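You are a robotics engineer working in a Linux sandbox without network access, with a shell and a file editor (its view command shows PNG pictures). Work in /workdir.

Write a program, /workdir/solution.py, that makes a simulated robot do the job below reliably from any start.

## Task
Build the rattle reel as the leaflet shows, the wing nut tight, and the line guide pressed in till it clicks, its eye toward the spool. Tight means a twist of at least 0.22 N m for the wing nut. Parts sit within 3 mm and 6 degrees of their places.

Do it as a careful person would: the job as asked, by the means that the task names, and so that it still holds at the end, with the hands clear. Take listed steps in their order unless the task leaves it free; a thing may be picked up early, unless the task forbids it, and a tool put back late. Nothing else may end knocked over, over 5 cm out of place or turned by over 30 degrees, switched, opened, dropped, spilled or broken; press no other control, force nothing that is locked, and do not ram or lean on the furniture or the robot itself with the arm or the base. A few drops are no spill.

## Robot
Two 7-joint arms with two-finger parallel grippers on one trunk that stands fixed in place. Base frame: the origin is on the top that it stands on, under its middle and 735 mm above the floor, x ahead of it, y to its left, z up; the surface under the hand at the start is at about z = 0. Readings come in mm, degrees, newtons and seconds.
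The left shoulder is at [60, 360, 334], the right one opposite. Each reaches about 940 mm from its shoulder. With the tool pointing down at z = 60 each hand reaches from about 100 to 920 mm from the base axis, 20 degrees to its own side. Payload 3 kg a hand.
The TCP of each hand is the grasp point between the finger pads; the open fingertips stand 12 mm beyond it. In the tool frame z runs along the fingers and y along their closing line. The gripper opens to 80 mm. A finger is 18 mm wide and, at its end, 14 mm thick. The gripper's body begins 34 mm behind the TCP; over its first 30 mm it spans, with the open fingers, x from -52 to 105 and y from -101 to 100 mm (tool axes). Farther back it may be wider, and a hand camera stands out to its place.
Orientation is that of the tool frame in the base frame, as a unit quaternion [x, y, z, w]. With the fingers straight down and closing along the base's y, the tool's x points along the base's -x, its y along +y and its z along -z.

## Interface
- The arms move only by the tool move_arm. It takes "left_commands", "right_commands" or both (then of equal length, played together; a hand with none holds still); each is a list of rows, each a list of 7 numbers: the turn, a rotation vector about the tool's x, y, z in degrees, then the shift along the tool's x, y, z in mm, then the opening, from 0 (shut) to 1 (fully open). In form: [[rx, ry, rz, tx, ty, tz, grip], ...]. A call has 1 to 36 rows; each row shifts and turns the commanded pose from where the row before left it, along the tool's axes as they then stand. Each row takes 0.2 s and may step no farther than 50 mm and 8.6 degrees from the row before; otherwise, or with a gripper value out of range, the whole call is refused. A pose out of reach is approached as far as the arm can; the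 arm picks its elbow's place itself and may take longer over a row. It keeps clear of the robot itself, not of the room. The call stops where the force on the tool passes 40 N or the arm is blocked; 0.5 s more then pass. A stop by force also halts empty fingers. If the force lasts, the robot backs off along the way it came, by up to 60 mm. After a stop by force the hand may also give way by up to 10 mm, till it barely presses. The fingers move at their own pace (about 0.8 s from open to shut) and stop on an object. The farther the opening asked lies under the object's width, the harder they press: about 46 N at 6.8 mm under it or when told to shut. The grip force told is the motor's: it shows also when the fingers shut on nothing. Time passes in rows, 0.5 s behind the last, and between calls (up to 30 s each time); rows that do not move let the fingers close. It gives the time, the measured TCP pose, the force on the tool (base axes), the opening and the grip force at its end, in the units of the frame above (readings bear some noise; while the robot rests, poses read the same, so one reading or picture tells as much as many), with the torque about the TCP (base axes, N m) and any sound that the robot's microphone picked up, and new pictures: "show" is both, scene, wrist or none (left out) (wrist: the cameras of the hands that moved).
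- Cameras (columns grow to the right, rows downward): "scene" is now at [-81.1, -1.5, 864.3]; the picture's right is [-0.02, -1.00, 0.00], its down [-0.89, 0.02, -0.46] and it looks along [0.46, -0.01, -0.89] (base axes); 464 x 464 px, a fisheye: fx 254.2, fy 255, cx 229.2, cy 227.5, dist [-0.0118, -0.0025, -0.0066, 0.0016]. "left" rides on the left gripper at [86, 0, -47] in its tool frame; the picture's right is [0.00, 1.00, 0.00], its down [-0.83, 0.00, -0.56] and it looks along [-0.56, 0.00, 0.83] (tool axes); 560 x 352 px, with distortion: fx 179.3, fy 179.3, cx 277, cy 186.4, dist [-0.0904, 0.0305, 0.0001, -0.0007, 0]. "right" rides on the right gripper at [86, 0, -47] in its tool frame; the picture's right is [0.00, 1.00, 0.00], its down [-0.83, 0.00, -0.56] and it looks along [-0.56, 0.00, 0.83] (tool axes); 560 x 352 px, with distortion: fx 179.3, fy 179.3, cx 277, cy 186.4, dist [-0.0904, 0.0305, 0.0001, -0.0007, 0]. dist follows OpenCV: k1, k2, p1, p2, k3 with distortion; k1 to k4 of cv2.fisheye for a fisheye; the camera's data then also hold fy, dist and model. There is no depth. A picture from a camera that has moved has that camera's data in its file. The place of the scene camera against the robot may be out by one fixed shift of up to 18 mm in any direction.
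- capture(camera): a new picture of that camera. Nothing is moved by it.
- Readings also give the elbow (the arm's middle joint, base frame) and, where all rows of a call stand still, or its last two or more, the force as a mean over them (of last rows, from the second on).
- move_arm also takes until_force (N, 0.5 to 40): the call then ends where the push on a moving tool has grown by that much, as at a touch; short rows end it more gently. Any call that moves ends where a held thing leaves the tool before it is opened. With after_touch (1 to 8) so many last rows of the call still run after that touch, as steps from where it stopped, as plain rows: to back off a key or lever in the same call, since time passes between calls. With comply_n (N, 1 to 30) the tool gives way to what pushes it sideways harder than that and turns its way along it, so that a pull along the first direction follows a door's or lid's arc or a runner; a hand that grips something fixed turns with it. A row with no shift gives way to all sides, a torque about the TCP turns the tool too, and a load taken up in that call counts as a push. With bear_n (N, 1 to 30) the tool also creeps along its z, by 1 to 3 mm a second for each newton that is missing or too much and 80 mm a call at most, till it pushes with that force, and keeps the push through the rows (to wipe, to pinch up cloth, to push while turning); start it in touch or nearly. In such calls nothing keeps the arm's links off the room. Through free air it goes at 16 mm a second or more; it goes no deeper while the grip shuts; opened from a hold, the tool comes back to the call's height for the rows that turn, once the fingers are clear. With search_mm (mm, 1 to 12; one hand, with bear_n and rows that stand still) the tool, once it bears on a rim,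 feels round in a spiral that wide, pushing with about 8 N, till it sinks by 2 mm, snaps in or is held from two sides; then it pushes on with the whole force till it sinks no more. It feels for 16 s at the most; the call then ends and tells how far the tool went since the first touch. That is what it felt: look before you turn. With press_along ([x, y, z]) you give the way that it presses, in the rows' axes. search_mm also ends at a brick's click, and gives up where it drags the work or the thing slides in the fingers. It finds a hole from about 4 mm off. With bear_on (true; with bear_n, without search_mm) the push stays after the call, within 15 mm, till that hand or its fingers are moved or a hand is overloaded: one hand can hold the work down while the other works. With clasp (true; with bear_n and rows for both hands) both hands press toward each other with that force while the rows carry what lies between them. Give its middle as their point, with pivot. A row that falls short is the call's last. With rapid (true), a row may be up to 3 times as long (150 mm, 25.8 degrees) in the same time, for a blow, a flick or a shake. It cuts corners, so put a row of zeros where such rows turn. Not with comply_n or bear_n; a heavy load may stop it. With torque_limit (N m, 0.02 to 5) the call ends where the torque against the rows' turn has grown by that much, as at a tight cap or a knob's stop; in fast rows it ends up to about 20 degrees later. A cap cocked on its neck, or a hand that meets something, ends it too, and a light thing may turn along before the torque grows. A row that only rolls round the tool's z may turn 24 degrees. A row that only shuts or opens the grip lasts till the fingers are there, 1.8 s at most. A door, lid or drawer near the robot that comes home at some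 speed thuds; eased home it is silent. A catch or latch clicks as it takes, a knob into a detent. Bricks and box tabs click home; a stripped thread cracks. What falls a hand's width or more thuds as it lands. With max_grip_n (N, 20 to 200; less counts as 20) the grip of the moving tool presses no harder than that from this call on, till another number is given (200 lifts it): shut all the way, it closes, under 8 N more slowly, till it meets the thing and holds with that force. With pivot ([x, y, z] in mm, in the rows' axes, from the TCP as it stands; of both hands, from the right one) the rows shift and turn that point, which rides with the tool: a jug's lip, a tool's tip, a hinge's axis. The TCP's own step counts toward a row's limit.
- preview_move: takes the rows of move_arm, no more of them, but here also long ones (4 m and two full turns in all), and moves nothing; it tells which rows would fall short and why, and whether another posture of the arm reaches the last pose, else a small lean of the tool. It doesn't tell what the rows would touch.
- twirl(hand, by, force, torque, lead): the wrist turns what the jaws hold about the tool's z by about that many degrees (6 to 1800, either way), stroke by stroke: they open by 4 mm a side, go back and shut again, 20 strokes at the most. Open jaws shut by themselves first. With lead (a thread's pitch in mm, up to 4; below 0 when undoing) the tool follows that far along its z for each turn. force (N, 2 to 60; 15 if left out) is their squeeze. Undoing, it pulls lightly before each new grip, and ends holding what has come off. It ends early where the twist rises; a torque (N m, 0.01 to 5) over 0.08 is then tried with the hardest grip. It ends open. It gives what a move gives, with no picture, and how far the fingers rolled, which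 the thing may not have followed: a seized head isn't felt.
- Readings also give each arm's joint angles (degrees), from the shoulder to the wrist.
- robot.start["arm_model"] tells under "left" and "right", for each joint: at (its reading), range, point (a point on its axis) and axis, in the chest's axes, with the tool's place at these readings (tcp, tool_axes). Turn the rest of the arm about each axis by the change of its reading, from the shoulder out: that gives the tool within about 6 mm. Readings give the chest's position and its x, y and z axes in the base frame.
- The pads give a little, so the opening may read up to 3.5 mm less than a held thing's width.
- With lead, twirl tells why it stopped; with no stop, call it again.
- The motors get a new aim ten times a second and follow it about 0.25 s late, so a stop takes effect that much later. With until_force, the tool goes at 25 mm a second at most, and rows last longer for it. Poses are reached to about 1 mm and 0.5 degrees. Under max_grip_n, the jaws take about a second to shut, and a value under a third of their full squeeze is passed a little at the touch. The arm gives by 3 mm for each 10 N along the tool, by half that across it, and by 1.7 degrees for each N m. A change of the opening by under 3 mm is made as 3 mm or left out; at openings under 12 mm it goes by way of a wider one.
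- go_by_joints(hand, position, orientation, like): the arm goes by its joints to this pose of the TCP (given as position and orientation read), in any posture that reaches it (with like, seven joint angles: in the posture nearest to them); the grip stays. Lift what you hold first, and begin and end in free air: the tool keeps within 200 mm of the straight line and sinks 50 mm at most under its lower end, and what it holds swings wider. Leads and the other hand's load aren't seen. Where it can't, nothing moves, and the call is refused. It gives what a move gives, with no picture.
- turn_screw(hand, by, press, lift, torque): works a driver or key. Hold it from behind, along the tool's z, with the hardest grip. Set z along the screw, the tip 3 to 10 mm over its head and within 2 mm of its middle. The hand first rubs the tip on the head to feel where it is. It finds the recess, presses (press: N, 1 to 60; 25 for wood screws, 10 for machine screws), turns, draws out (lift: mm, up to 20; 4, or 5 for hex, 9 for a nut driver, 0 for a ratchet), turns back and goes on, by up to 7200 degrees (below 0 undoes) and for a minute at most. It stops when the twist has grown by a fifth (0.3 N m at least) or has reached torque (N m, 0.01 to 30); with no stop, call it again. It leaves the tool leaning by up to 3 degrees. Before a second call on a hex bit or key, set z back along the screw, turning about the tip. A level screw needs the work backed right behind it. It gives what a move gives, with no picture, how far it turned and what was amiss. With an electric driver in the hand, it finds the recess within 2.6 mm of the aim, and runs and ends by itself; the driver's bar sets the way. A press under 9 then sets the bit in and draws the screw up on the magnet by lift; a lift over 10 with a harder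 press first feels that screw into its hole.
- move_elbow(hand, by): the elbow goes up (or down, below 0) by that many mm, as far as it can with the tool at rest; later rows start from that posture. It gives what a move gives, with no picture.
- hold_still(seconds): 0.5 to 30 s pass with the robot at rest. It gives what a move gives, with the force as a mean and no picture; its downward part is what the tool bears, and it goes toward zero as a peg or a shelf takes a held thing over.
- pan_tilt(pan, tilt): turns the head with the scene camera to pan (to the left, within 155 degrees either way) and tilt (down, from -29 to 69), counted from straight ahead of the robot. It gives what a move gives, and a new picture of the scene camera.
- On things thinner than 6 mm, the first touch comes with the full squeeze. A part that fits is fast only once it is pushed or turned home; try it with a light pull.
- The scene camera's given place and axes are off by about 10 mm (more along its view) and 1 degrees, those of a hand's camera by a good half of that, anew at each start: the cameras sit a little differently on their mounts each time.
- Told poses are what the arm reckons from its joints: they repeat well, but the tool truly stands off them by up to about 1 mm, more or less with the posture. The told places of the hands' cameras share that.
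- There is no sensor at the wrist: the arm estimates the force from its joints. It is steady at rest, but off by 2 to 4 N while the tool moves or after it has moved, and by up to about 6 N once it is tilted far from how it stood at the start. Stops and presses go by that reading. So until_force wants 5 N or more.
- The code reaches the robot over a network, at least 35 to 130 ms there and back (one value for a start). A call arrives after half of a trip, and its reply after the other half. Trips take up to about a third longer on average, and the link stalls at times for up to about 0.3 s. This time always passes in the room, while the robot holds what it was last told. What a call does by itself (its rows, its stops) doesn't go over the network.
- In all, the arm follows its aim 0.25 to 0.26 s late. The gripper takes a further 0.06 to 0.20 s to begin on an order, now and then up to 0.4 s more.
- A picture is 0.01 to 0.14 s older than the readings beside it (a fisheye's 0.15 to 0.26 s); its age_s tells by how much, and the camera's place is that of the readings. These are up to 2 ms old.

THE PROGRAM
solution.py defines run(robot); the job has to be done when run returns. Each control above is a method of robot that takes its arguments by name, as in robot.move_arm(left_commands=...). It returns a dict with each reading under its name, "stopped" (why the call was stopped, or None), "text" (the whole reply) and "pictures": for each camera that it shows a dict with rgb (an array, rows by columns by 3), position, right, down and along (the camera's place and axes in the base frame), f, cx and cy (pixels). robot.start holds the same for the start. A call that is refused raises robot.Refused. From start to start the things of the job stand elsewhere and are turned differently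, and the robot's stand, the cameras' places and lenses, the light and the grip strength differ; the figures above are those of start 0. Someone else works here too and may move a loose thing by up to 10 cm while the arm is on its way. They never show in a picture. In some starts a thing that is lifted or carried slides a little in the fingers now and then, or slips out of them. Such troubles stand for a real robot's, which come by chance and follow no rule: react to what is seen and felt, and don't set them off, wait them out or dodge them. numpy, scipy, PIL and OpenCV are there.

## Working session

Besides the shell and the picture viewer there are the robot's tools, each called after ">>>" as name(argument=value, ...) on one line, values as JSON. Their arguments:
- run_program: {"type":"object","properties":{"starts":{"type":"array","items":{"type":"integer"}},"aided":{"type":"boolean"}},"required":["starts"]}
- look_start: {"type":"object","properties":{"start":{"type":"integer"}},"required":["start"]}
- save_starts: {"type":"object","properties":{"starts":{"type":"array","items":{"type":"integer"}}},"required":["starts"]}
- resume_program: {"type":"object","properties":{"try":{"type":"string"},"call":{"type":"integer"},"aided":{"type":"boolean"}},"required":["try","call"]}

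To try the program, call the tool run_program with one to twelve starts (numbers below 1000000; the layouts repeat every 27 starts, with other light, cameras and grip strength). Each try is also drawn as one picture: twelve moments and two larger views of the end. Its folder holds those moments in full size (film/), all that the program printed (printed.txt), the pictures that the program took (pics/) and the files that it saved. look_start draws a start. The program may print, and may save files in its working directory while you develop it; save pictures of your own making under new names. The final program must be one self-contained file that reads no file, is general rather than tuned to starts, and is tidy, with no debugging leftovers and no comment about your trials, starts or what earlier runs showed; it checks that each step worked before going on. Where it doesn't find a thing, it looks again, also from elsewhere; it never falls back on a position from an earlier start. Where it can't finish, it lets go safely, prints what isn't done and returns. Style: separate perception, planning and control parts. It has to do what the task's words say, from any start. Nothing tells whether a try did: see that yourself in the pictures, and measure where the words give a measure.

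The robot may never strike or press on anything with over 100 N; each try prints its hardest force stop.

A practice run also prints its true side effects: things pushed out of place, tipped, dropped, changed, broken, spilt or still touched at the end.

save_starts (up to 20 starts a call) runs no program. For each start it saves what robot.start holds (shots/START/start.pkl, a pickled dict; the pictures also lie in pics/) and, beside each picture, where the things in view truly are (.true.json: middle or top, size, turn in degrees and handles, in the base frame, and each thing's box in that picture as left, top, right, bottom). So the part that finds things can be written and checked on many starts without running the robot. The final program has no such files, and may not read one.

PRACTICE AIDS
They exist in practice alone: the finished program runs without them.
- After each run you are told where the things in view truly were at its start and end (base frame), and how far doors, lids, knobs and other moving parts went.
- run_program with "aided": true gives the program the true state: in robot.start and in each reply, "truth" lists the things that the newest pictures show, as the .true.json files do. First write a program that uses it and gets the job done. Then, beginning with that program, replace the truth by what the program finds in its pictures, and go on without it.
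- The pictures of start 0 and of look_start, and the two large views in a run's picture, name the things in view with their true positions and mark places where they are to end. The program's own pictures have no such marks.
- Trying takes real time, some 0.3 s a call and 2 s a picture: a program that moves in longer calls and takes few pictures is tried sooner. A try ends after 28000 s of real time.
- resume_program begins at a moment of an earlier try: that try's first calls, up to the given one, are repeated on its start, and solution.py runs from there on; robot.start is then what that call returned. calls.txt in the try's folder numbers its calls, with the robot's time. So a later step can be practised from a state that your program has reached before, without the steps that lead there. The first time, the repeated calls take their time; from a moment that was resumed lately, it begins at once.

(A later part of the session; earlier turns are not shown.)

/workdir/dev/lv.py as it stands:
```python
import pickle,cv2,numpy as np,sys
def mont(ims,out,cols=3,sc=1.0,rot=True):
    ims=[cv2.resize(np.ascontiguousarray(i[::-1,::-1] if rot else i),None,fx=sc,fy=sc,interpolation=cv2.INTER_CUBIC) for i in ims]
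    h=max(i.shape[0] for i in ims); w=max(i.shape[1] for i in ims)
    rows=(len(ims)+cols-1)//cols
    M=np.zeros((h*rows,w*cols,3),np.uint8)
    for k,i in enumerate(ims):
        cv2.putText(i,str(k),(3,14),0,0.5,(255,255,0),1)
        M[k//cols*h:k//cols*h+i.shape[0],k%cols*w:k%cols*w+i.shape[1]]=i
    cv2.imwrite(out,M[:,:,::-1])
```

```bash
cd /workdir; cat src/d_detect.py
```

```text
# ======================================================================================
# Perception: the board, the cameras' mounts and the parts
# ======================================================================================

# How well a shape has to agree with its picture.
GONE, FOUND, PLAIN, SURE = 0.18, 0.3, 0.5, 0.6


def top_view(view, frame, half, step, z):
    """The picture laid flat on level z of the frame: (colours, which cells are in view)."""
    xs, ys = np.meshgrid(np.arange(-half[0], half[0] + 1, step), np.arange(-half[1], half[1] + 1, step))
    pixels, inside = view.project(frame(np.c_[xs.ravel(), ys.ravel(), np.full(xs.size, z)]))
    return view.colours(pixels).reshape(*xs.shape, 3), inside.reshape(xs.shape)


def find_board(view):
    """The blue parts board in the head's picture, to about 2 cm, or None."""
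    step, middle = 5.0, np.array([350.0, 0.0, 0.0])
    xs, ys = np.meshgrid(np.arange(-310, 311, step), np.arange(-170, 171, step))
    on_board = (np.abs(xs) < BOARD_HALF[0]) & (np.abs(ys) < BOARD_HALF[1])
    cells = np.c_[xs.ravel(), ys.ravel(), np.full(xs.size, BOARD_TOP + 3)]
    wood = (BOARD.distance(cells) < 1) | (BRACKET.distance(BRACKET_ON_BOARD.local(cells)) < 1)
    pattern = np.where(on_board & ~wood.reshape(xs.shape), 1.0, -1.0).astype(np.float32)
    best = (-1.0, None)
    for yaw in range(0, 180, 2):
        frame = upright(middle, yaw)
        colours, inside = top_view(view, frame, (750, 750), step, BOARD_TOP)
        blueness = np.log((colours[:, :, 2].clip(0) + 8) / (colours[:, :, 0].clip(0) + 8))
        over_cast = blueness - np.percentile(blueness[inside], 85)
        blue = (np.clip(over_cast / 0.12 - 0.4, 0, 1) * inside).astype(np.float32)
        for flip in (0, 180):
            scores = cv2.matchTemplate(blue, pattern[::-1, ::-1] if flip else pattern, cv2.TM_CCORR)
            _, score, _, corner = cv2.minMaxLoc(scores / (pattern > 0).sum())
            if score > best[0]:
                best = (score, upright(frame([corner[0] * step - 440, corner[1] * step - 580, 0]), yaw + flip))
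    return best[1] if best[0] > 0.35 else None


def seat_camera_on_fingers(views):
    """A first, rough correction of a hand camera's place from where it sees the fingers."""
    view = views[0]
    for reach, step, blur in ((16, 1.6, 2.0), (2, 0.5, 1.0)):
        shifts = grid(reach, step, np.eye(3))
        score = sum(scan([v], Body(finger_marks(v.opening), v.tool), shifts @ v.pose.R.T, blur=blur,
                         on_gripper=True) for v in views)
        view.mount.error = view.mount.error @ Pose(-shifts[score.argmax()])


def calibrate(views, board, bracket):
    """Fixes a hand camera's mount and the places of board and bracket; gives the share matched."""
    seat_camera_on_fingers(views)
    for view in views:
        seen = board.at(board.pose)
        for reach, step, blur in ((63, 3.0, 2.5), (4, 1.0, 1.0)):
            shifts = grid(reach, step)
            score = scan([view], seen, shifts, blur=blur)
            score += scan([view], bracket.at(seen.pose @ BRACKET_ON_BOARD), shifts, blur=blur)
            seen.pose = seen.pose.shifted(shifts[score.argmax()])
        view.drift = board.pose.p - seen.pose.p
    offset = np.median([view.drift for view in views], axis=0)
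    board.pose = board.pose.shifted(-offset)
    for view in views:
        view.drift = np.zeros(3)
    loose = (5, 5, 2, 0, 0, 2)
    fit(views, [(board, loose)], reaches=(9, 7, 6, 5, 4, 3), mount=(3, 3, 3, 1, 1, 1), drift=0.1)
    bracket.pose = board.pose @ BRACKET_ON_BOARD
    return fit(views, [(board, loose), (bracket, loose)], reaches=(3, 2.5, 2, 1.5, 1.5),
               mount=(3, 3, 3, 1, 1, 1), drift=0.2)


def locate_leaflet(views, scene):
    shifts = grid(48, 3.0, scene.board.pose.R.T[:2])
    tries = [scene.leaflet.at(scene.leaflet.pose.turned(turn(EZ, yaw))) for yaw in range(-6, 7)]
    scores = np.array([scan(views, body, shifts, [scene.board], blur=1.5) for body in tries])
    best, shift = np.unravel_index(scores.argmax(), scores.shape)
    if scores.max() > 0.4:
        scene.leaflet.pose = tries[best].pose.shifted(shifts[shift])
        fit(views, [(scene.leaflet, (5, 5, 0, 1, 0, 2), scene.leaflet.pose)], [scene.board])


def learn_board_colour(views, scene):
    points = scene.board.pose(grid(130, 13, (2 * EX, EY)) + (BOARD_TOP + 1) * EZ)
    tones = [view.colours(view.project(points[view.sees(points, scene.solids())])[0], view.tones) for view in views]
    views[0].mount.board_colour = np.median(np.vstack(tones), axis=0)


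def overlap(views, body, others):
    """How much of the body's outline has its colour, and how well outline and patch cover each other, 0 to 1."""
    common = inner = either = 0.0
    for view in views:
        pixels, inside = view.project(body.pose(body.shape.corners))
        if inside.mean() > 0.5:
            low, high = pixels.min(0), pixels.max(0)
            ticks = [np.linspace(a - 0.3 * (b - a), b + 0.3 * (b - a), 40) for a, b in zip(low, high)]
            pixels = np.stack(np.meshgrid(*ticks), -1).reshape(-1, 2)
            rays, depth = view.rays(pixels), np.linalg.norm(body.middle - view.eye)
            depths = np.minimum(depth, (body.lowest + 3 - view.eye[2]) / np.minimum(rays[:, 2], -1e-3))
            seen = view.sees(view.eye + rays * depths[:, None], others, 1.0)
            covered = body.hides(view.eye, view.eye + 2 * depth * rays[seen])
            like = view.colours(pixels[seen], view.likeness(body.name))[:, 0].clip(0, 1)
            common += (like * covered).sum()
            inner += covered.sum()
            either += np.maximum(like, covered).sum() + 0.1 * (~seen).sum()
    return common / max(inner, 40.0), common / max(either, 100.0)


def in_sight(view, body, others):
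    """Whether the view has a fair share of the body's edges."""
    bare = visible_edges(view, body, on_gripper=True)[0]
    return len(visible_edges(view, body, others)[0]) > max(0.4 * len(bare), 20)


def settle(views, body, others, sigmas, reach=0.0):
    """Lays the body on its picture from up to reach mm off; gives how well it agrees there, 0 to 1."""
    if reach:
        shifts = grid(reach, reach / 5)
        body.pose = body.pose.shifted(shifts[scan(views, body, shifts, others).argmax()])
    share = fit(views, [(body, sigmas, Pose(body.middle))], others, reaches=(4, 3, 2, 1.5))
    coloured, covered = overlap(views, body, others)
    if body.name in RODS:
        edges = [scan([view], body, grid(0.5, 0.5), others).max() for view in views if in_sight(view, body, others)]
        edges += [0.25] * (len(edges) < 2)
        return float((0.8 * (np.mean(edges) + min(edges)) - 0.15) * min(6 * coloured, 1))
    return float(np.sqrt(share * covered))


def nearest_views(views, point, others):
    seeing = [view for view in views if view.sees(point[None], others)[0]]
    return sorted(seeing, key=lambda view: np.linalg.norm(view.eye - point))[:3]


def colour_peaks(views, name, scene, frame, half, most):
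    """Places within the area round the frame where the part's colour stands on the table in all views."""
    step, shape = 3.0, SHAPES[name]
    xs, ys = np.meshgrid(np.arange(-half[0], half[0] + 1, step), np.arange(-half[1], half[1] + 1, step))
    points = frame(np.c_[xs.ravel(), ys.ravel(), np.zeros(xs.size)])
    size = np.ptp(shape.corners, axis=0)
    points[:, 2] = scene.ground(points) + min(size.min() / 2, 8.0)
    total, count = np.zeros(xs.size), np.zeros(xs.size)
    for view in views:
        seen = view.sees(points, scene.solids(), 1.0)
        seen[seen] = view.sees(points[seen], [scene.stand, scene.leaflet, Body(MASTS, Pose())], 6.0)
        total[seen] += view.colours(view.project(points[seen])[0], view.likeness(name))[:, 0]
        count += seen
    colour = (total / (count + 0.3)).reshape(xs.shape)
    blur = np.median(size) / 4 / step
    merit = cv2.GaussianBlur(colour, (0, 0), blur) - cv2.GaussianBlur(colour, (0, 0), 4 * blur)
    peaks = np.flatnonzero((merit >= cv2.dilate(merit, np.ones((int(4 * blur) | 3,) * 2))) & (merit > 0.1))
    return points[peaks[np.argsort(-merit.ravel()[peaks])][:most]]


def edge_peaks(views, name, scene, frame, half, most):
    """Places within the area round the frame where the edges of a rod show, standing or lying."""
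    shape, others, tile, found = SHAPES[name], scene.solids(), 32, []
    turns = [np.eye(3), *(turn(EZ, yaw) @ LYING[name] for yaw in range(0, 180, 12))]
    for x, y in itertools.product(*(np.arange(-reach, reach + 1, tile) for reach in half)):
        place, shifts = frame([x, y, 0]), grid(tile / 2, 2.0)
        levels = scene.ground(place + shifts)
        place[2], shifts[:, 2] = levels.max(), levels - levels.max()
        seeing = nearest_views(views, place + 8 * EZ, others)
        if len(seeing) >= min(len(views), 2):
            for R in turns:
                scores = scan(seeing, Body(shape, resting(shape, place, R)), shifts, most=50)
                found.append((scores.max(), place + shifts[scores.argmax()]))
    places = []
    for _, place in sorted(found, key=lambda item: -item[0]):
        if len(places) < most and all(np.linalg.norm(place - other) > 15 for other in places):
            places.append(place)
    return places


def stances(name, place, scene):
    """The ways in which the part may rest with its middle over the place: lists of poses, with sigmas."""
    shape = SHAPES[name]
    foot = shape.corners[shape.corners[:, 2] < 1.5] * [1, 1, 0]
    level = np.median(scene.ground(place + 0.4 * foot))
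    slope = np.linalg.lstsq(np.c_[foot[:, :2], np.ones(len(foot))], scene.ground(place + foot), rcond=None)[0]
    place = np.array([*place[:2], level])
    spins = [turn(EZ, yaw) for yaw in range(0, PERIODS.get(name, 1), 6 if "half" in name else 12)]
    yield [resting(shape, place, R) for R in spins], (3, 3, 0.5, 0.7, 0.7, 6)
    if "half" in name and 0.03 < np.hypot(*slope[:2]) < 0.4:
        tipped = turn_between(EZ, unit([-slope[0], -slope[1], 1]))
        yield [Pose([*resting(shape, place, tipped).p[:2], slope[2] + 1], tipped @ R) for R in spins], (4, 4, 3, 5, 5, 6)
    if name == "wing nut" and any(body.distance(place + 3 * EZ + grid(20, 2)).min() < 0 for body in scene.solids()):
        yield [resting(shape, place, turn(EZ, yaw) @ turn(EY, 20)) for yaw in range(0, 360, 15)], (3, 3, 2, 8, 8, 8)
    if name in RODS:
        yield [resting(shape, place, turn(EZ, yaw) @ LYING[name]) for yaw in range(0, 180, 8)], (3, 3, 1.5, 4, 4, 10)
        yield [Pose(place + (tilt / 10 - 4) * EZ, turn(EZ, yaw) @ turn(EX, tilt)) for tilt in (10, 20, 34, 48, 62, 76)
               for yaw in range(0, 360, 20 if tilt < 30 else 10)], (3, 3, 3, 6, 6, 6)
    elif name in LYING:
        yield [resting(shape, place, turn(EZ, yaw) @ LYING[name]) for yaw in range(0, 360, 15)], (3, 3, 0.5, 1, 1, 10)


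def can_rest(rod, scene):
    """Whether a rod can stay so: it cuts through nothing, and if it leans, it has a rest or stands in a hole."""
    axis = rod.pose(np.outer(np.linspace(0.1, 1.9, 19), rod.shape.middle))
    axis = axis[np.argsort(axis[:, 2])]
    gaps = np.min([body.distance(axis) for body in scene.solids()], 0)
    in_hole = scene.ground(axis[:1])[0] > max(rod.lowest + 2, BOARD_TOP + 5)
    propped = in_hole or gaps[6:].min() < 10 or not 8 < rod.pose.tilt < 80
    return propped and gaps[4 * in_hole:].min() > 1.0 and rod.lowest > -3 and scene.stand.distance(axis).min() > 20


def recognise(views, name, place, scene):
    """The likeliest pose of such a part at about this place: (agreement, body)."""
    others, found = scene.solids(), []
    views = nearest_views(views, np.array([*place[:2], scene.ground(place[None])[0] + 10]), others)
    shifts = grid(*((12, 2.0) if "half" in name else (9, 1.5) if name in RODS else (6, 1.2)))
    for poses, sigmas in stances(name, place, scene):
        bodies = [Body(SHAPES[name], pose, name) for pose in poses]
        scores = np.array([sum((scan([view], body, shifts, others, most=150) for view in views), np.zeros(len(shifts)))
                           for body in bodies])
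        for k in np.argsort(-scores.max(1))[:3]:
            bodies[k].pose = bodies[k].pose.shifted(shifts[scores[k].argmax()])
            agreement = settle(views, bodies[k], others, sigmas)
            found.append((agreement * (name not in RODS or can_rest(bodies[k], scene)), bodies[k]))
    return max(found, key=lambda item: item[0])


def refit_held(view, held, grip, others, margin):
    """Finds how a part sits in the fingers now; it counts as slid where that matches better by the margin."""
    def pinch(body):
        across = view.tool.R[:, 1]
        return Pose(body.pose(grip.pinch), np.c_[unit(np.cross(across, -body.pose.axis)), across, -body.pose.axis])

    def refit(body):
        if body.name in ("red half", "cream half", "guide"):
            yaws = np.arange(-28, 29, 2) * (1.5 if body.name == "guide" else 1.0)
            turned = [body.at(body.pose @ Pose(R=turn(EZ, yaw))) for yaw in yaws]
            scores = np.array([scan([view], other, grid(1, 1), others, most=600).max() for other in turned])
            body = turned[(scores - 0.002 * np.abs(yaws)).argmax()]
        spin = 2.0 * (body.name in PERIODS)
        return fit([view], [(body, (0.5, 0.3, 1.0, 0.5, 2.0, spin), pinch(body))], others), body

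    def slide(body):
        return 0.02 * np.linalg.norm(body.pose(grip.pinch) - frame.p) + 0.005 * angle_between(body.pose.axis, held.pose.axis)

    frame, tips = pinch(held), np.arange(-42, 43, 3)
    share, best = refit(held.at(held.pose))
    if share < SURE:
        shifts = grid(10, 1.0, (0.7 * frame.R[:, 0], frame.R[:, 2]))
        tries = [held.at(held.pose.turned(turn(frame.R[:, 1], tip), frame.p)) for tip in tips]
        scores = np.array([scan([view], body, shifts, others) for body in tries])
        scores -= 0.004 * np.linalg.norm(shifts, axis=1) + 0.002 * np.abs(tips)[:, None]
        likeliest = np.argsort(-scores.max(1))[:3]
        slid = [refit(tries[k].at(tries[k].pose.shifted(shifts[scores[k].argmax()]))) for k in likeliest]
        best = max([(share + margin, best), *slid], key=lambda item: item[0] - slide(item[1]))[1]
    # A picture tells the guide's turn to a few degrees only, and a pinch seldom turns it.
    doubtful = np.clip(wrap(held.pose.yaw - best.pose.yaw), -2.5, 2.5) * (held.name == "guide")
    held.pose = best.pose @ Pose(R=turn(EZ, doubtful))


class Scene:
    """What the robot knows to stand on the table."""

    AREA = (400, 300)

    def __init__(self, board_pose):
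        self.board = Body(BOARD, board_pose, "board")
        self.bracket = Body(BRACKET, board_pose @ BRACKET_ON_BOARD, "bracket")
        self.leaflet = Body(LEAFLET, board_pose @ LEAFLET_BEHIND_BOARD, "leaflet")
        self.stand = Body(STAND, Pose(), "stand")
        self.loose, self.built, self.empty_spots = [], [], []

    @property
    def axle(self):
        return self.bracket.pose([*AXLE_AT, 0])

    def solids(self, without=None):
        fixed = [self.board, self.bracket, self.leaflet, self.stand]
        return [body for body in fixed + self.loose + self.built if body is not without]

    def ground(self, points):
        """The height of the broad, level top that lies under each point."""
        heights = np.zeros(len(points))
        for body in [self.board, self.bracket, *(b for b in self.built if "half" in b.name)]:
            for frame, *size in body.shape.boxes + body.shape.cylinders:
                q = np.abs((body.pose @ frame).local(points))[:, :2]
                if len(size) == 2:
                    on = (np.hypot(*q.T) < size[0]) & (size[0] > 20)
                else:
                    on = (q < size[0][:2]).all(1) & (size[0][:2].min() > 10)
                heights[on] = np.maximum(heights[on], body.pose(frame.p)[2] + np.atleast_1d(size[-1])[-1])
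        return heights

    def register(self, view, focus, held):
        """Shifts the view till the fixed things, above all near the focus, lie on their pictures.

        The bracket has some play on the board: a look at it follows that, with all that it carries.
        """
        before = self.bracket.pose
        play = np.array([0.5, 0.5, 0, 0, 0, 0.25]) * (np.linalg.norm((focus - before.p)[:2]) < 75)
        fit([view], [(self.board, np.zeros(6)), (self.bracket, play)], self.solids() + held,
            reaches=(3, 2, 1.5, 1.5), drift=0.5, focus=focus)
        for body in self.built:
            body.pose = self.bracket.pose @ before.inverse() @ body.pose

    def fitted(self, name):
        return next(body for body in [self.bracket, *self.built] if body.name == name)

    def refit_spool(self, views, held=()):
        """Follows the red half, which has some play and can turn on its bushing, with all that it carries."""
        red = self.fitted("red half")
        rungs = [body for body in self.built if body.name == "rung"]
        shape = spool_shape(11, 44, BELL_PINS, [red.pose.local(rung.pose.p)[:2] for rung in rungs])
        others = [body for body in self.solids(red) if body not in rungs] + list(held)
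        spins = np.arange(-26, 27, 2)
        tries = [Body(shape, red.pose @ Pose(R=turn(EZ, spin))) for spin in spins]
        scores = np.array([scan(views, body, grid(0.7, 0.7), others, most=600).max() for body in tries])
        spool = tries[(scores - 0.015 * (spins != 0) - 0.001 * np.abs(spins)).argmax()]
        fit(views, [(spool, (0.3, 0.3, 0.2, 0, 0, 3))], others)
        change = spool.pose @ red.pose.inverse()
        for body in self.built[self.built.index(red):]:
            body.pose = change @ body.pose

    def follow_down(self, view, half, seat):
        """Finds a half that was let go on its way to the seat: it may have sunk, and turned a little."""
        shifts = np.outer(np.arange(-1.0, half.pose.p[2] - seat.p[2] + 4), EZ)
        tries = [half.at(upright(seat.p, seat.yaw + spin)) for spin in range(-28, 29, 2)]
        scores = np.array([scan([view], body, shifts, self.solids(), most=600) for body in tries])
        best, shift = np.unravel_index(scores.argmax(), scores.shape)
        half.pose = tries[best].pose.shifted(shifts[shift])
        fit([view], [(half, (0.3, 0.3, 1.0, 0.5, 0.5, 2))], self.solids())

    def refit_nut(self, view, height):
        """Follows the wing nut, which has been turned down to about this height."""
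        nut = self.fitted("wing nut")
        tries = [nut.at(upright([*nut.pose.p[:2], height], yaw)) for yaw in range(0, 180, 4)]
        nut.pose = max(tries, key=lambda body: scan([view], body, grid(1, 1), self.solids(nut)).max()).pose
        fit([view], [(nut, (0.3, 0.3, 1.0, 0, 0, 3))], self.solids(nut))

    def stance_of(self, views, rung):
        """A fitted rung as the views show it: upright, unless leaning in its hole matches clearly better."""
        others, pivot, standing = self.solids(rung), rung.pose([0, 0, 4]), rung.at(rung.pose)
        leaning = [rung.at(rung.pose.turned(turn(toward(way), lean), pivot))
                   for lean in (10, 15) for way in range(0, 360, 15)]
        scores = np.array([scan(views, body, grid(1, 1), others).max() for body in leaning])
        tries = [standing, *(leaning[k] for k in np.argsort(-scores)[:2])]
        shares = [fit(views, [(body, (0.5, 0.5, 0.5, 2, 2, 0), Pose(pivot))], others) for body in tries]
        return max(zip(shares, tries), key=lambda item: item[0] - 0.28 * (item[1] is not standing))

    def doubt(self, body):
        """How much less a find counts on the board's printed label, or where a look or a pinch found nothing."""
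        on_label = LABEL.distance(self.board.pose.local(body.middle[None]))[0] < 16
        misses = sum(name == body.name and np.linalg.norm(body.middle - spot) < 12 for name, spot in self.empty_spots)
        return 0.15 * (on_label + misses)

    def mistaken(self, views, part, agreement):
        """Whether what was taken for this part agrees better with another of its colour."""
        return any(recognise(views, other, part.middle, self)[0] > agreement
                   for pair in LOOKALIKES if part.name in pair for other in pair - {part.name})

    def in_holder(self, part):
        return any(np.linalg.norm(self.board.pose(at) - part.pose.p) < 4 for at in HOLDERS.get(part.name, ()))

    def candidates(self, views, name, count, near=None, reach=130, least=FOUND):
        """What looks like a part of this name, anywhere or near a place: (agreement, body), the likeliest first."""
        frame, half = (self.board.pose, self.AREA) if near is None else (Pose(near), (reach, reach))
        places = list(colour_peaks(views, name, self, frame, half, count + 3))
        if name in RODS:
            views = [apart_from(view, self.solids()) for view in views]
            places += edge_peaks(views, name, self, frame, half, count + 3)
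        found = [recognise(views, name, place, self) for place in places]
        for at in HOLDERS.get(name, ()):
            body = Body(SHAPES[name], self.board.pose @ Pose(at), name)
            seeing = nearest_views(views, body.middle + 8 * EZ, self.solids())
            found.append((settle(seeing, body, self.solids(), (1, 1, 0.5, 0.7, 0.7, 3)) + 0.1, body))
        found, taken = [(agreement - self.doubt(body), body) for agreement, body in found], []
        for agreement, body in sorted(found, key=lambda item: -item[0]):
            known = self.loose + [other for _, other in taken]
            if agreement > least and all(np.linalg.norm(body.middle - other.middle) > 12 for other in known):
                taken.append((agreement, body))
                if body.pose.tilt < 3.5:
                    body.pose = body.pose.turned(turn_between(body.pose.axis, EZ), body.middle)
        return taken[:count]

    def search(self, views, name, count=1, **where):
        """Takes the likeliest candidates into the scene as loose parts, and gives them."""
        parts = [body for _, body in self.candidates(views, name, count, **where)]
        self.loose += parts
        return parts

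    def confirm(self, view, part):
        """Refits a loose part to a near view; tells whether it may still be there, which a pinch then settles."""
        spin = 4 if part.name in PERIODS or part.pose.tilt > 45 else 0
        tip = 2.0 if 3 < part.pose.tilt < 45 else 0.2
        tries = {reach: part.at(part.pose) for reach in (0.0, 4.0)}
        scores = {reach: settle([view], body, self.solids(part), (3, 3, tip / 2, tip, tip, spin), reach)
                  for reach, body in tries.items()}
        reach = max(scores, key=lambda reach: scores[reach] - 0.015 * reach)
        agreement = scores[reach]
        if agreement < PLAIN and not self.in_holder(part):
            self.loose.remove(part)
            better = self.search([view], part.name, near=part.middle, reach=32, least=max(FOUND, agreement + 0.1))
            if better or agreement < GONE:
                return False
            self.loose.append(part)
        seen = tries[reach].pose
        if self.in_holder(tries[reach]) and abs(wrap(seen.yaw - part.pose.yaw)) < 9:
            # A holder tells the pose better than one picture does.
            seen = Pose(0.3 * seen.p + 0.7 * part.pose.p, part.pose.R)
        if agreement > GONE:
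            part.pose = seen
        return True

    def shows(self, view, part):
        """Whether the view shows the fitted part in its place."""
        seen, others = part.at(part.pose), self.solids(part)
        play = 1.1 if part.name == "bell" else 0.5
        share = fit([view], [(seen, (play, play, 1.0, 1, 1, 3 * (part.name in PERIODS)))], others)
        coloured = overlap([view], seen, others)[0]
        return (in_sight(view, part, others) and coloured > 0.1 and share + 0.2 * coloured > 0.56
                and np.linalg.norm(seen.middle - part.middle) < 3.0)

    def hanging(self, views, part):
        """The part where it hangs over its place, if the views show it there."""
        shifts = np.outer(np.arange(4.0, 100.0), EZ)
        seen = part.at(part.pose.shifted(shifts[scan(views, part, shifts, self.solids(part)).argmax()]))
        agreement = settle(views, seen, self.solids(part), (1, 1, 2, 3, 3, 3 * (part.name in PERIODS)))
        return seen if agreement > SURE and seen.middle[2] > part.middle[2] + 3.0 else None
```

```bash
cd /workdir; cat dev/tools.py; cat dev/pv.py; sed -n 80,140p dev/x_dbg.py; sed -n '370,422p' runs/069_start345/calls.txt | cut -c1-170
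```

```text
import pickle,sys,glob,os
from lv import mont
exec(''.join(open(f).read() for f in sorted(glob.glob('/workdir/src/*.py'))))
np.set_printoptions(precision=2,suppress=True,linewidth=160)
def overlay(view,bodies,others=(),sc=4,pad=12,box=None,grip=False,draw=True):
    E=[visible_edges(view,b,[*bodies,*others],grip)[1] for b in bodies]; A=np.vstack(E)
    if box is None:
        if not len(A): return np.zeros((20,20,3),np.uint8)
        lo=np.maximum(A.min(0)-pad,0).astype(int); hi=np.minimum(A.max(0)+pad,view.rgb.shape[1::-1]).astype(int)
    else: lo,hi=np.array(box[:2]),np.array(box[2:])
    if sc>20: sc=sc/max(hi-lo)
    im=cv2.resize(view.rgb[lo[1]:hi[1],lo[0]:hi[0]],None,fx=sc,fy=sc,interpolation=cv2.INTER_CUBIC)
    if draw:
      for e,col in zip(E,itertools.cycle([(0,255,0),(0,255,255),(255,0,255)])):
        for q in (e-lo+0.5)*sc-0.5: cv2.circle(im,(int(q[0]*16),int(q[1]*16)),10,col,-1,cv2.LINE_AA,4)
    return im
def old_views():
    M={h:Mount() for h in HANDS}
    for h,d in [('left',[2.69,-2.22,-3.37]),('right',[3.66,2.7,-1])]:
        M[h].error=Pose(np.array(d)@CAMERA_IN_TOOL.R,Rotation.from_rotvec([-.5,.28,-.28],degrees=True).as_matrix())
    out=[]
    for f in ['005','006']:
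        out.append([View(v['pic'],M[v['h']],Pose(*v['pose']),v['w']) for v in pickle.load(open(f'/workdir/runs/{f}_start0/views.pkl','rb'))])
    return M,out[0],out[1]
def measure(views,make,dims,pose,sig,reaches=(5,4,3,2,2,1.5,1.5),others=(),dsig=2.0,drift=0.3,fixed=()):
    """joint fit of dimensions and pose"""
    keys=[k for k in dims if k not in fixed]; dims=dict(dims); body=Body(make(**dims),pose); n=len(keys)
    S=np.r_[np.full(n,dsig),np.array(sig)*[1,1,1,.01745,.01745,.01745],np.full(3*len(views),drift)]; tot=np.zeros(len(S))
    for reach in reaches:
        JJ=[];MM=[];WW=[]
        for v,view in enumerate(views):
            eye=body.pose.local(view.eye); P0=body.pose(body.shape.edges(eye)[0])
            pts,px,nr,dk=visible_edges(view,body,others)
            if not len(pts): continue
            idx=np.array([np.abs(P0-p).sum(1).argmin() for p in pts])
            m,w=match_edges(view,px,nr,dk,reach)
            g=np.stack([((view.project(pts+0.05*e)[0]-px)*nr).sum(1)/0.05 for e in np.eye(3)],1)
            J=np.zeros((len(pts),len(S)))
            for i,k in enumerate(keys):
                for h in (1e-5,-1e-5):
                    P1=body.pose(make(**{**dims,k:dims[k]+h}).edges(eye)[0])
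                    if len(P1)==len(P0): J[:,i]=((P1-P0)[idx]*g).sum(1)/h; break
            J[:,n:n+6]=np.c_[g,np.cross(pts-body.pose.p,g)]; J[:,n+6+3*v:n+9+3*v]=-g
            JJ.append(J*S);MM.append(m);WW.append(w)
        J,m,w0=np.vstack(JJ),np.concatenate(MM),np.concatenate(WW); st=np.zeros(len(S))
        for sc in (.7*reach,.5*reach,.35*reach,.3*reach):
            w=w0/(1+((m-J@st)/sc)**2)**2/.49; H=J.T@(J*w[:,None])+np.eye(len(S)); st=np.linalg.solve(H,J.T@(w*m)-tot)
        tot+=st; d=st*S
        for i,k in enumerate(keys): dims[k]+=d[i]
        body=Body(make(**dims),body.pose.turned(Rotation.from_rotvec(d[n+3:n+6]).as_matrix()).shifted(d[n:n+3]))
        for v,view in enumerate(views): view.drift=view.drift+d[n+6+3*v:n+9+3*v]
    sd=np.sqrt(np.diag(np.linalg.inv(H)))*S
    print(' '.join('%s=%.2f(%.2f)'%(k,dims[k],sd[i]) for i,k in enumerate(keys)),'| p',body.pose.p,'yaw %.2f tilt %.2f'%(body.pose.yaw,body.pose.tilt),'share %.2f'%np.mean(w0*(np.abs(m-J@st)<.7)))
    return body
NAMES = {"spool spacer": "spacer", "spool bushing": "bushing", "red spool half": "red half", "cream spool half": "cream half", "reel bell": "bell", "spool rung": "rung", "drag washer": "washer", "wing nut": "wing nut", "line guide": "guide"}
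def unpack(v,mount):
    tool=Pose(*v['tool']); cam=tool@CAMERA_IN_TOOL
    pic=dict(rgb=cv2.imdecode(v['jpg'],1),f=v['focal'][0],fy=v['focal'][1],cx=v['centre'][0],cy=v['centre'][1],dist=v['dist'],position=cam.p,right=cam.R[:,0],down=cam.R[:,1],along=cam.R[:,2])
    w=View(pic,mount,tool,v['opening']); w.meta=v; return w
def load(f):
    d=pickle.load(open(f,'rb')); M={h:Mount() for h in HANDS}
    return d,M,[unpack(v,M[v['hand']]) for v in d['views']]
def show_mount(m): return 't',(CAMERA_IN_TOOL.R@m.error.p).round(2),'r',Rotation.from_matrix(m.error.R).as_rotvec(degrees=True).round(2)
def cal(s):
    d,M,V=load(f'/workdir/runs/010_start{s}/data.pkl'); c=pickle.load(open('/workdir/dev/cal.pkl','rb'))[s]
    for h in HANDS: M[h].error=Pose(*c[0][h])
    for v,dr in zip(V,c[1]): v.drift=dr
    sc=Scene(Pose(*c[2])); sc.bracket.pose=Pose(*c[3]); return d,sc,V
STARTS=[0,2,3,7,8,9,12,21,23,24]
def crop(v,c,r,size=260):
    px=v.project(np.array([c],float))[0][0]; rr=r*179/np.linalg.norm(v.eye-c)*1.1
    m=np.array([[size/2/rr,0,size/2-px[0]*size/2/rr],[0,size/2/rr,size/2-px[1]*size/2/rr]])
    return cv2.warpAffine(v.rgb,m,(size,size),flags=cv2.INTER_CUBIC),m
def cropover(v,body,r,size=260,others=(),c=None):
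    im,m=crop(v,body.pose([0,0,body.shape.skin(50)[:,2].max()/2]) if c is None else c,r,size)
    for q in visible_edges(v,body,others)[1]@m[:,:2].T+m[:,2]: cv2.circle(im,(int(q[0]*16),int(q[1]*16)),12,(0,255,0),-1,cv2.LINE_AA,4)
    return im
def true_bodies(d):
    out=[]
    for t in d['truth']:
        if t['name'] in NAMES:
            n=NAMES[t['name']]; b=Body(SHAPES[n],upright([*t['centre'][:2],t['centre'][2]-t['size'][2]/2],t['yaw']),n); b.t=t
            if t['tilt']<3: b.pose.p[2]=t['foot_top_z'][0]
            out.append(b)
    return out
def rundir(r): return glob.glob('/workdir/runs/%03d_start*'%int(r))[0]
def loadrun(r):
    d=pickle.load(open(rundir(r)+'/data.pkl','rb')); V=[]
    for v in d['views']:
        m=Mount(); m.error=Pose(*v['mount']); m.board_colour=v['board_colour']; w=unpack(v,m); w.drift=v['drift']; V.append(w)
    return d,V
class _A: pass
def loadstate(d,k):
    S=d['states'][k][1]; sc=Scene(Pose(*S['fixed'][0])); sc.bracket.pose=Pose(*S['fixed'][1]); sc.leaflet.pose=Pose(*S['fixed'][2])
    sc.loose,sc.built=([Body(SHAPES[n],Pose(*p),n) for n,p in S[q]] for q in ('loose','built'))
    arms={}
    for h in HANDS:
        a=arms[h]=_A(); a.chain=Chain(S['model'],h); a.joints=a.chain.rest; a.parked=S['arms'][h][3]
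    return sc,arms
def heldbody(v):
    n,p,R=v.meta['held']; return Body(SHAPES[n],v.tool.shifted(v.drift)@Pose(p,R),n)
def loadrun(r):
    d=pickle.load(open(glob.glob('/workdir/runs/'+r)[0]+'/data.pkl','rb')); V={}
    for v in d['views']:
        m=Mount(); m.error=Pose(*v['mount']); m.board_colour=v['board_colour']; w=unpack(v,m); w.drift=v['drift']; V[v['n']]=w
    return d,V
def save(ims,cols,name='/tmp/o.png'):
    h,w=max(i.shape[0] for i in ims),max(i.shape[1] for i in ims); rows=-(-len(ims)//cols); M=np.zeros((h*rows,w*cols,3),np.uint8)
    for k,i in enumerate(ims): M[k//cols*h:k//cols*h+i.shape[0],k%cols*w:k%cols*w+i.shape[1]]=i
    cv2.imwrite(name,M[:,:,::-1])
import sys,re,collections; sys.path.insert(0,'dev')
from tools import *
def previews(d):
    for h,p,q,j,rows,text in d['previews']:
        P=Pose(p,Rotation.from_quat(q).as_matrix()); poses=[]
        for r in rows:
            P=P@Pose(r[3:6],Rotation.from_rotvec(r[:3],degrees=True).as_matrix()); poses.append(P)
        m=re.search(r'\(row (\d+): ([^;]*); short by ([\d.]+) mm and ([\d.]+)',text)
        yield h,np.array(p),np.array(j),poses,m,text
if __name__=='__main__':
    d=pickle.load(open(glob.glob('runs/'+sys.argv[1])[0]+'/data.pkl','rb')); sc,arms=loadstate(d,0); seen=set(); last=None
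    for h,p,j,poses,m,text in previews(d):
        if not m: continue
        k=int(m[1])-1; key=(h,tuple((poses[k].p/40).round()),round(twist_of(poses[k].R)/60))
        if key in seen: continue
        seen.add(key)
        if last is None or np.abs(last-j).max()>1: print('from',h,p,j.round())
        last=j; J,s=arms[h].chain.postures([poses[k]])
        print(' ',k+1,len(poses),m[2][:34],m[3],m[4],poses[k].p.round(),'hd %.0f'%twist_of(poses[k].R),poses[k].axis,J[0].round().astype(int),s.round(1))
    _flush(); k = len(B.scene.built); st = (ROBOT.n, dict(state(B), tight=B.tight, last_seen=dict(B.scout.last_seen))); STATES.setdefault(k, st); STATES['c%d' % ROBOT.n] = st
    log(k, action.__name__, getattr(a[0], 'name', '') if a else '', 'call', ROBOT.n, 't %.0f' % ROBOT.last['time'], 'short', ROBOT.short)
hook(Builder, 'attempt', None, _attempt)
hook(Arm, 'screw_down', lambda arm, r, b, *a: print('  screwed', r[0], round(r[1]), arm.torque[2]))
hook(Arm, 'stroke', lambda arm, r, b, **k: log('  stroke', r[0], round(r[1]), arm.pose.p, arm.force, arm.torque[2], arm.width, arm.joints[[2, 6]]))
hook(Scene, 'stance_of', lambda sc, r, b, v, rung: log('  stance %.2f %.0f' % (r[0], r[1].pose.tilt), len(v)))
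_mv = Arm.move
def _move(arm, poses, *a, **k):
    r = _mv(arm, poses, *a, **k)
    if k.get('until_force', 0) > 8: log('  press', k['until_force'], arm.pose.p, arm.clicked)
    elif not r and 'until_force' not in k: print('  STOP', arm.robot.n, arm.pose.p, (arm.reply['stopped'] or 'reach')[:90])
    return r
Arm.move = _move
def run(robot):
    global MODEL, ROBOT
    ROBOT = robot = Rec(robot); B = None
    try:
        if 'RESUME' in globals():
            first, S = pickle.loads(zlib.decompress(base64.b64decode(RESUME))); B = restore(robot, S); MODEL = robot.start; robot.n = BASE
            experiment(B) if 'experiment' in globals() else B.assemble()
        else:
            MODEL = robot.start; B = Builder(robot, locate_board(robot)); B.build()
        B.withdraw(); print('END call', robot.n, 't %.0f' % robot.last['time'], 'short', robot.short, len(B.undone()))
    except Exception:
        print('FAIL at', B and len(B.scene.built), 'call', robot.n, traceback.format_exc()[-120:].replace('\n', ' ')); log(traceback.format_exc()); log(robot.last['text'][:500])
    _flush(); pickle.dump(dict(views=VIEWS, states=STATES, previews=robot.previews), open('data.pkl', 'wb'))
hook(Arm, 'take_posture', lambda arm, r, b, j: (r and np.abs(arm.joints - j).max() < 15) or print('  POSTURE', arm.hand, r, b, arm.joints, arm.reply['stopped']), lambda arm, j: arm.joints)
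370 585.2 s move_arm
371 586.4 s move_arm
372 588.2 s move_arm
373 589.0 s move_arm
374 589.5 s preview_move
375 591.7 s move_arm
376 592.5 s move_arm
377 593.3 s move_arm
378 593.5 s preview_move
379 596.7 s move_arm
380 597.5 s move_arm
381 598.3 s move_arm
382 602.5 s preview_move
383 605.5 s move_arm
384 606.3 s move_arm
385 606.5 s preview_move
386 607.2 s move_arm
387 607.5 s preview_move
388 608.4 s move_arm
389 610.0 s move_arm
390 611.2 s move_arm
391 613.2 s move_arm
392 613.4 s preview_move
393 615.8 s move_arm
394 616.6 s move_arm
395 617.4 s move_arm
396 618.2 s preview_move
397 619.2 s move_arm
398 622.1 s move_arm
399 623.3 s move_arm
400 624.1 s move_arm
401 625.8 s move_arm
402 627.0 s move_arm
403 627.8 s move_arm
404 628.6 s move_arm
405 630.0 s move_arm
406 631.5 s move_arm
407 632.6 s move_arm
408 633.5 s move_arm
409 634.9 s move_arm
410 636.1 s move_arm
411 636.9 s move_arm
412 637.7 s move_arm
413 641.0 s move_arm
414 642.4 s move_arm
415 643.8 s move_arm
416 644.6 s move_arm
417 645.9 s move_arm
418 647.3 s move_arm
419 648.7 s move_arm
420 649.9 s move_arm
```

```bash
cd /workdir; cat src/b_kit.py
```

```text
# ======================================================================================
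# The kit and the robot: shapes in their own frames (a part's origin is the middle of its foot)
# ======================================================================================

BOARD_TOP = 12.0
BOARD_HALF = (280.0, 140.0)
BRACKET_ON_BOARD = Pose([0, -45, BOARD_TOP])
LEAFLET_BEHIND_BOARD = Pose([10, 168, 0])
BRACKET_TOP = 19.0
AXLE_AT, AXLE_TOP = (22.5, 0.0), 116.0
NUT_SEAT = 103.0
THREAD, PITCH = 7.7, 1.25  # how far the wing nut is screwed down to its seat, and how far by one turn
GUIDE_HOLE_AT = (-57.5, 0.0)
DISC_RADIUS, DISC_TOP = 52.0, 12.0
RUNG_HOLES = [38.1 * toward(60 * k)[:2] for k in range(6)]
BELL_PINS = [22.0 * toward(30 + 120 * k)[:2] for k in range(3)]
PIN_TOP = 41.0

# Where the board holds the parts that have a holder.
HOLDERS = {
    "bushing": [(0, 80, 12)],
    "washer": [(60, 80, 20)],
    "rung": [(x, y, 16) for x in (150, 200, 250) for y in (35, 90)],
    "guide": [(250, -95, 18)],
}


def board_shape():
    shape = Shape().block((-BOARD_HALF[0], -BOARD_HALF[1], 0), (*BOARD_HALF, BOARD_TOP))
    for y in (35, 90):
        shape.block((130, y - 13, 12), (270, y + 13, 30))
    for x, y, _ in HOLDERS["rung"]:
        shape.ring(5.3, 30, (x, y), dark=True)
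    shape.block((237, -108, 12), (263, -82, 27))
    for end, side in itertools.product((-1, 1), repeat=2):
        shape.block((end * 53.5, -45 + side * 38.5, 12), (end * 83.5, -45 + side * 48.5, 20))
    for end in (-1, 1):
        shape.block((end * 83.5, -70, 12), (end * 93.5, -20, 20))
    for x in (150, 200, 250):
        shape.solid_cylinder(1.6, 12, 22, (x, -35))
    shape.solid_cylinder(3.5, 12, 22, (-60, 80)).solid_cylinder(3.5, 12, 34, (0, 80))
    return shape.solid_cylinder(3.5, 12, 26, (60, 80)).solid_cylinder(8, 12, 20, (60, 80))


def bracket_shape():
    shape = Shape().block((-82.3, -37.4, 0), (82.3, 37.4, BRACKET_TOP))
    return shape.cylinder(4, BRACKET_TOP, AXLE_TOP - 0.7, AXLE_AT).ring(4, BRACKET_TOP, GUIDE_HOLE_AT, dark=True)


def spool_shape(hub_radius, height, pins=(), rungs=()):
    shape = Shape().cylinder(DISC_RADIUS, 0, DISC_TOP).cylinder(hub_radius, DISC_TOP, height)
    shape.ring(6.5, height, dark=True)
    for at in RUNG_HOLES:
        if any(np.linalg.norm(at - rung) < 5 for rung in rungs):
            shape.cylinder(4.95, DISC_TOP, 54.8, at, foot=False)
        else:
            shape.ring(5.1, DISC_TOP - (0.7 if pins else 0.0), at, dark=True)
    for at in pins:
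        shape.wall(1.5, DISC_TOP, 1.5, PIN_TOP - 1, at).solid_cylinder(1.5, DISC_TOP, PIN_TOP, at)
    return shape


def bell_shape():
    shape = Shape().ring(8.5, 0.5).ring(4.0, 17.4).ring(2.3, 17.9, dark=True)
    profile = [(8.5, 0.5), (7.25, 5.0), (6.8, 12.0), (5.7, 15.5), (4.1, 17.3)]
    for (r0, z0), (r1, z1) in zip(profile, profile[1:]):
        shape.wall(r0, z0, r1, z1).solid_cylinder(r1, 0, z1)
    return shape.solid_cylinder(8.5, 0, 0.8).solid_cylinder(7.8, 0, 2.5)


def nut_shape():
    shape = Shape().cylinder(8.9, 0, 10.3).ring(4.0, 10.3, dark=True).ring(4.0, 0, dark=True)
    for side in (-1, 1):
        wing = Pose([side * 13.9, 0, 14.1], turn(EX, 90))
        shape.ring(6.45, -1.9, frame=wing).ring(6.45, 1.9, frame=wing).solid_cylinder(6.45, -1.9, 1.9, frame=wing)
    return shape


def guide_shape():
    shape = Shape().ring(6.3, 9).wall(6.3, 9, 6.3, 42).solid_cylinder(6.3, 9, 43).solid_cylinder(4, 0, 9)
    eye = Pose([0, 0, 52], turn(EY, 90))
    for x in (-3.0, 3.0):
        shape.ring(8.8, x, frame=eye).ring(4.7, x, frame=eye)
    return shape.solid_cylinder(9, -3.15, 3.15, frame=eye)


def leaflet_shape():
    """The sheet leans back from its foot, which is the origin."""
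    sheet = Pose(R=turn(EX, 63))
    shape = Shape().line(*sheet([(-210, 0, 0), (-210, 297, 0), (210, 297, 0), (210, 0, 0), (-210, 0, 0)]))
    for y in range(0, 297, 27):
        shape.solid_box((-210, y, -6), (210, y + 27, 0), sheet)
    return shape


def stand_shape():
    """The feet of the head's mast and of the arms."""
    shape = Shape().solid_cylinder(46, 0, 115).solid_cylinder(30, 0, 140)
    shape.solid_box((-105, -25, 88), (71.5, 25, 113)).solid_box((-105, -20.5, 88), (75.5, 20.5, 113))
    for y in (-360, 360):
        shape.solid_cylinder(75, 0, 140, (60, y))
        shape.solid_box((-95, y - 100, 0), (95, y + 100, 25)).solid_box((-95, y - 75, 0), (60, y + 75, 140))
    return shape


BOARD = board_shape()
LABEL = Shape().solid_box((-265, -134.5, 0), (-155, -118.5, BOARD_TOP + 1))
LEAFLET = leaflet_shape()
STAND = stand_shape()
MASTS = Shape().solid_cylinder(35, 0, 900).solid_cylinder(75, 0, 400, (60, 360)).solid_cylinder(75, 0, 400, (60, -360))
BRACKET = bracket_shape()
SHAPES = {
    "spacer": Shape().cylinder(12, 0, 12).ring(4.2, 12, dark=True).ring(4.2, 0, dark=True),
    "bushing": Shape().cylinder(6.2, 0.7, 68.3).ring(4.3, 68.3, dark=True),
    "red half": spool_shape(11, 44, BELL_PINS),
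    "bell": bell_shape(),
    "rung": Shape().cylinder(4.95, 1.2, 50.8),
    "cream half": spool_shape(13, 24),
    "washer": Shape().cylinder(12.9, 0, 3).ring(4.4, 3),
    "wing nut": nut_shape(),
    "guide": guide_shape(),
}

# How a part is turned when it has come to rest other than on its foot.
LYING = {"spacer": turn(EX, 90), "bushing": turn(EX, 90), "bell": turn(EX, 97), "rung": turn(EX, 90),
         "wing nut": turn(EX, 123), "guide": turn(EY, 90)}
# These are told by their edges: a rung has the table's colour, and the bushing nearly the bracket's.
RODS = ("rung", "bushing")
LOOKALIKES = [{"spacer", "wing nut"}]
# The turn about its axis after which a part looks the same; round parts aren't listed.
PERIODS = {"red half": 120, "cream half": 60, "wing nut": 180, "guide": 180}

# Colours against the board's, as logarithms of red / green, blue / green and green: the usual one,
# how it changes from shade to light, and how much it varies. Glossy things take on the colours round them.
COLOURS = {
    "board": [((0.0, 0.0, -0.05), (0.0, 0.0, 0.3), 1.0)],
    "table": [((0.29, -0.42, 0.3), (-0.03, 0.09, 0.25), 1.0)],
    "spacer": [((0.16, -0.16, 0.6), (0.0, 0.02, 0.2), 1.0)],
    "bushing": [((0.52, -0.45, -0.8), (-0.09, 0.15, 0.1), 1.0), ((0.52, -0.55, -0.15), (-0.09, 0.1, 0.35), 1.5)],
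    "red half": [((0.95, -0.2, -0.5), (-0.3, 0.04, 0.4), 1.0)],
    "bell": [((0.39, -0.92, -0.12), (-0.07, 0.22, 0.3), 1.0)],
    "bell by the red half": [((0.75, -0.88, -0.62), (-0.24, 0.06, 0.4), 2.5)],
    "rung": [((0.29, -0.41, 0.42), (-0.03, 0.05, 0.2), 1.0)],
    "cream half": [((0.18, -0.22, 0.55), (-0.01, 0.03, 0.2), 1.0)],
    "washer": [((0.15, -0.09, -0.77), (0.0, 0.0, 0.12), 1.0)],
    "wing nut": [((0.16, -0.14, 0.1), (0.0, 0.02, 0.35), 1.0), ((0.26, -0.29, -0.14), (-0.02, 0.03, 0.15), 0.8)],
    "guide": [((-0.4, -0.52, -0.07), (0.1, 0.08, 0.15), 1.0)],
}

CAMERA_IN_TOOL = Pose([85.7, 0.0, -47.6], turn(EY, -34.2) @ turn(EZ, 90))
FINGERTIP = 12.3
FULL_OPENING = 80.0


@functools.lru_cache(maxsize=64)
def gripper_shape(opening):
    shape = Shape().solid_box((-23, -102, -60), (23, 102, -33))
    for side in (-1, 1):
        y = side * opening / 2
        shape.solid_box((-9, y, -6.5), (9, y + side * 14.5, FINGERTIP))
        shape.solid_box((-10.5, y + side * 8, -14), (10.5, y + side * 21, -6.5))
        shape.solid_box((-10.5, y + side * 12, -34), (10.5, y + side * 26.5, -14))
    return shape


def finger_marks(opening):
    """The borders between the black pads and the white fingers."""
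    shape = Shape()
    for side in (-1, 1):
        y = side * (opening / 2 + 9.0)
        out = y + side * 5.3
        shape.line((-7, y, -6.5), (9, y, -6.5), (9, y, 9.3), (9, out, 9.3), (9, out, -6.5))
    return shape
```

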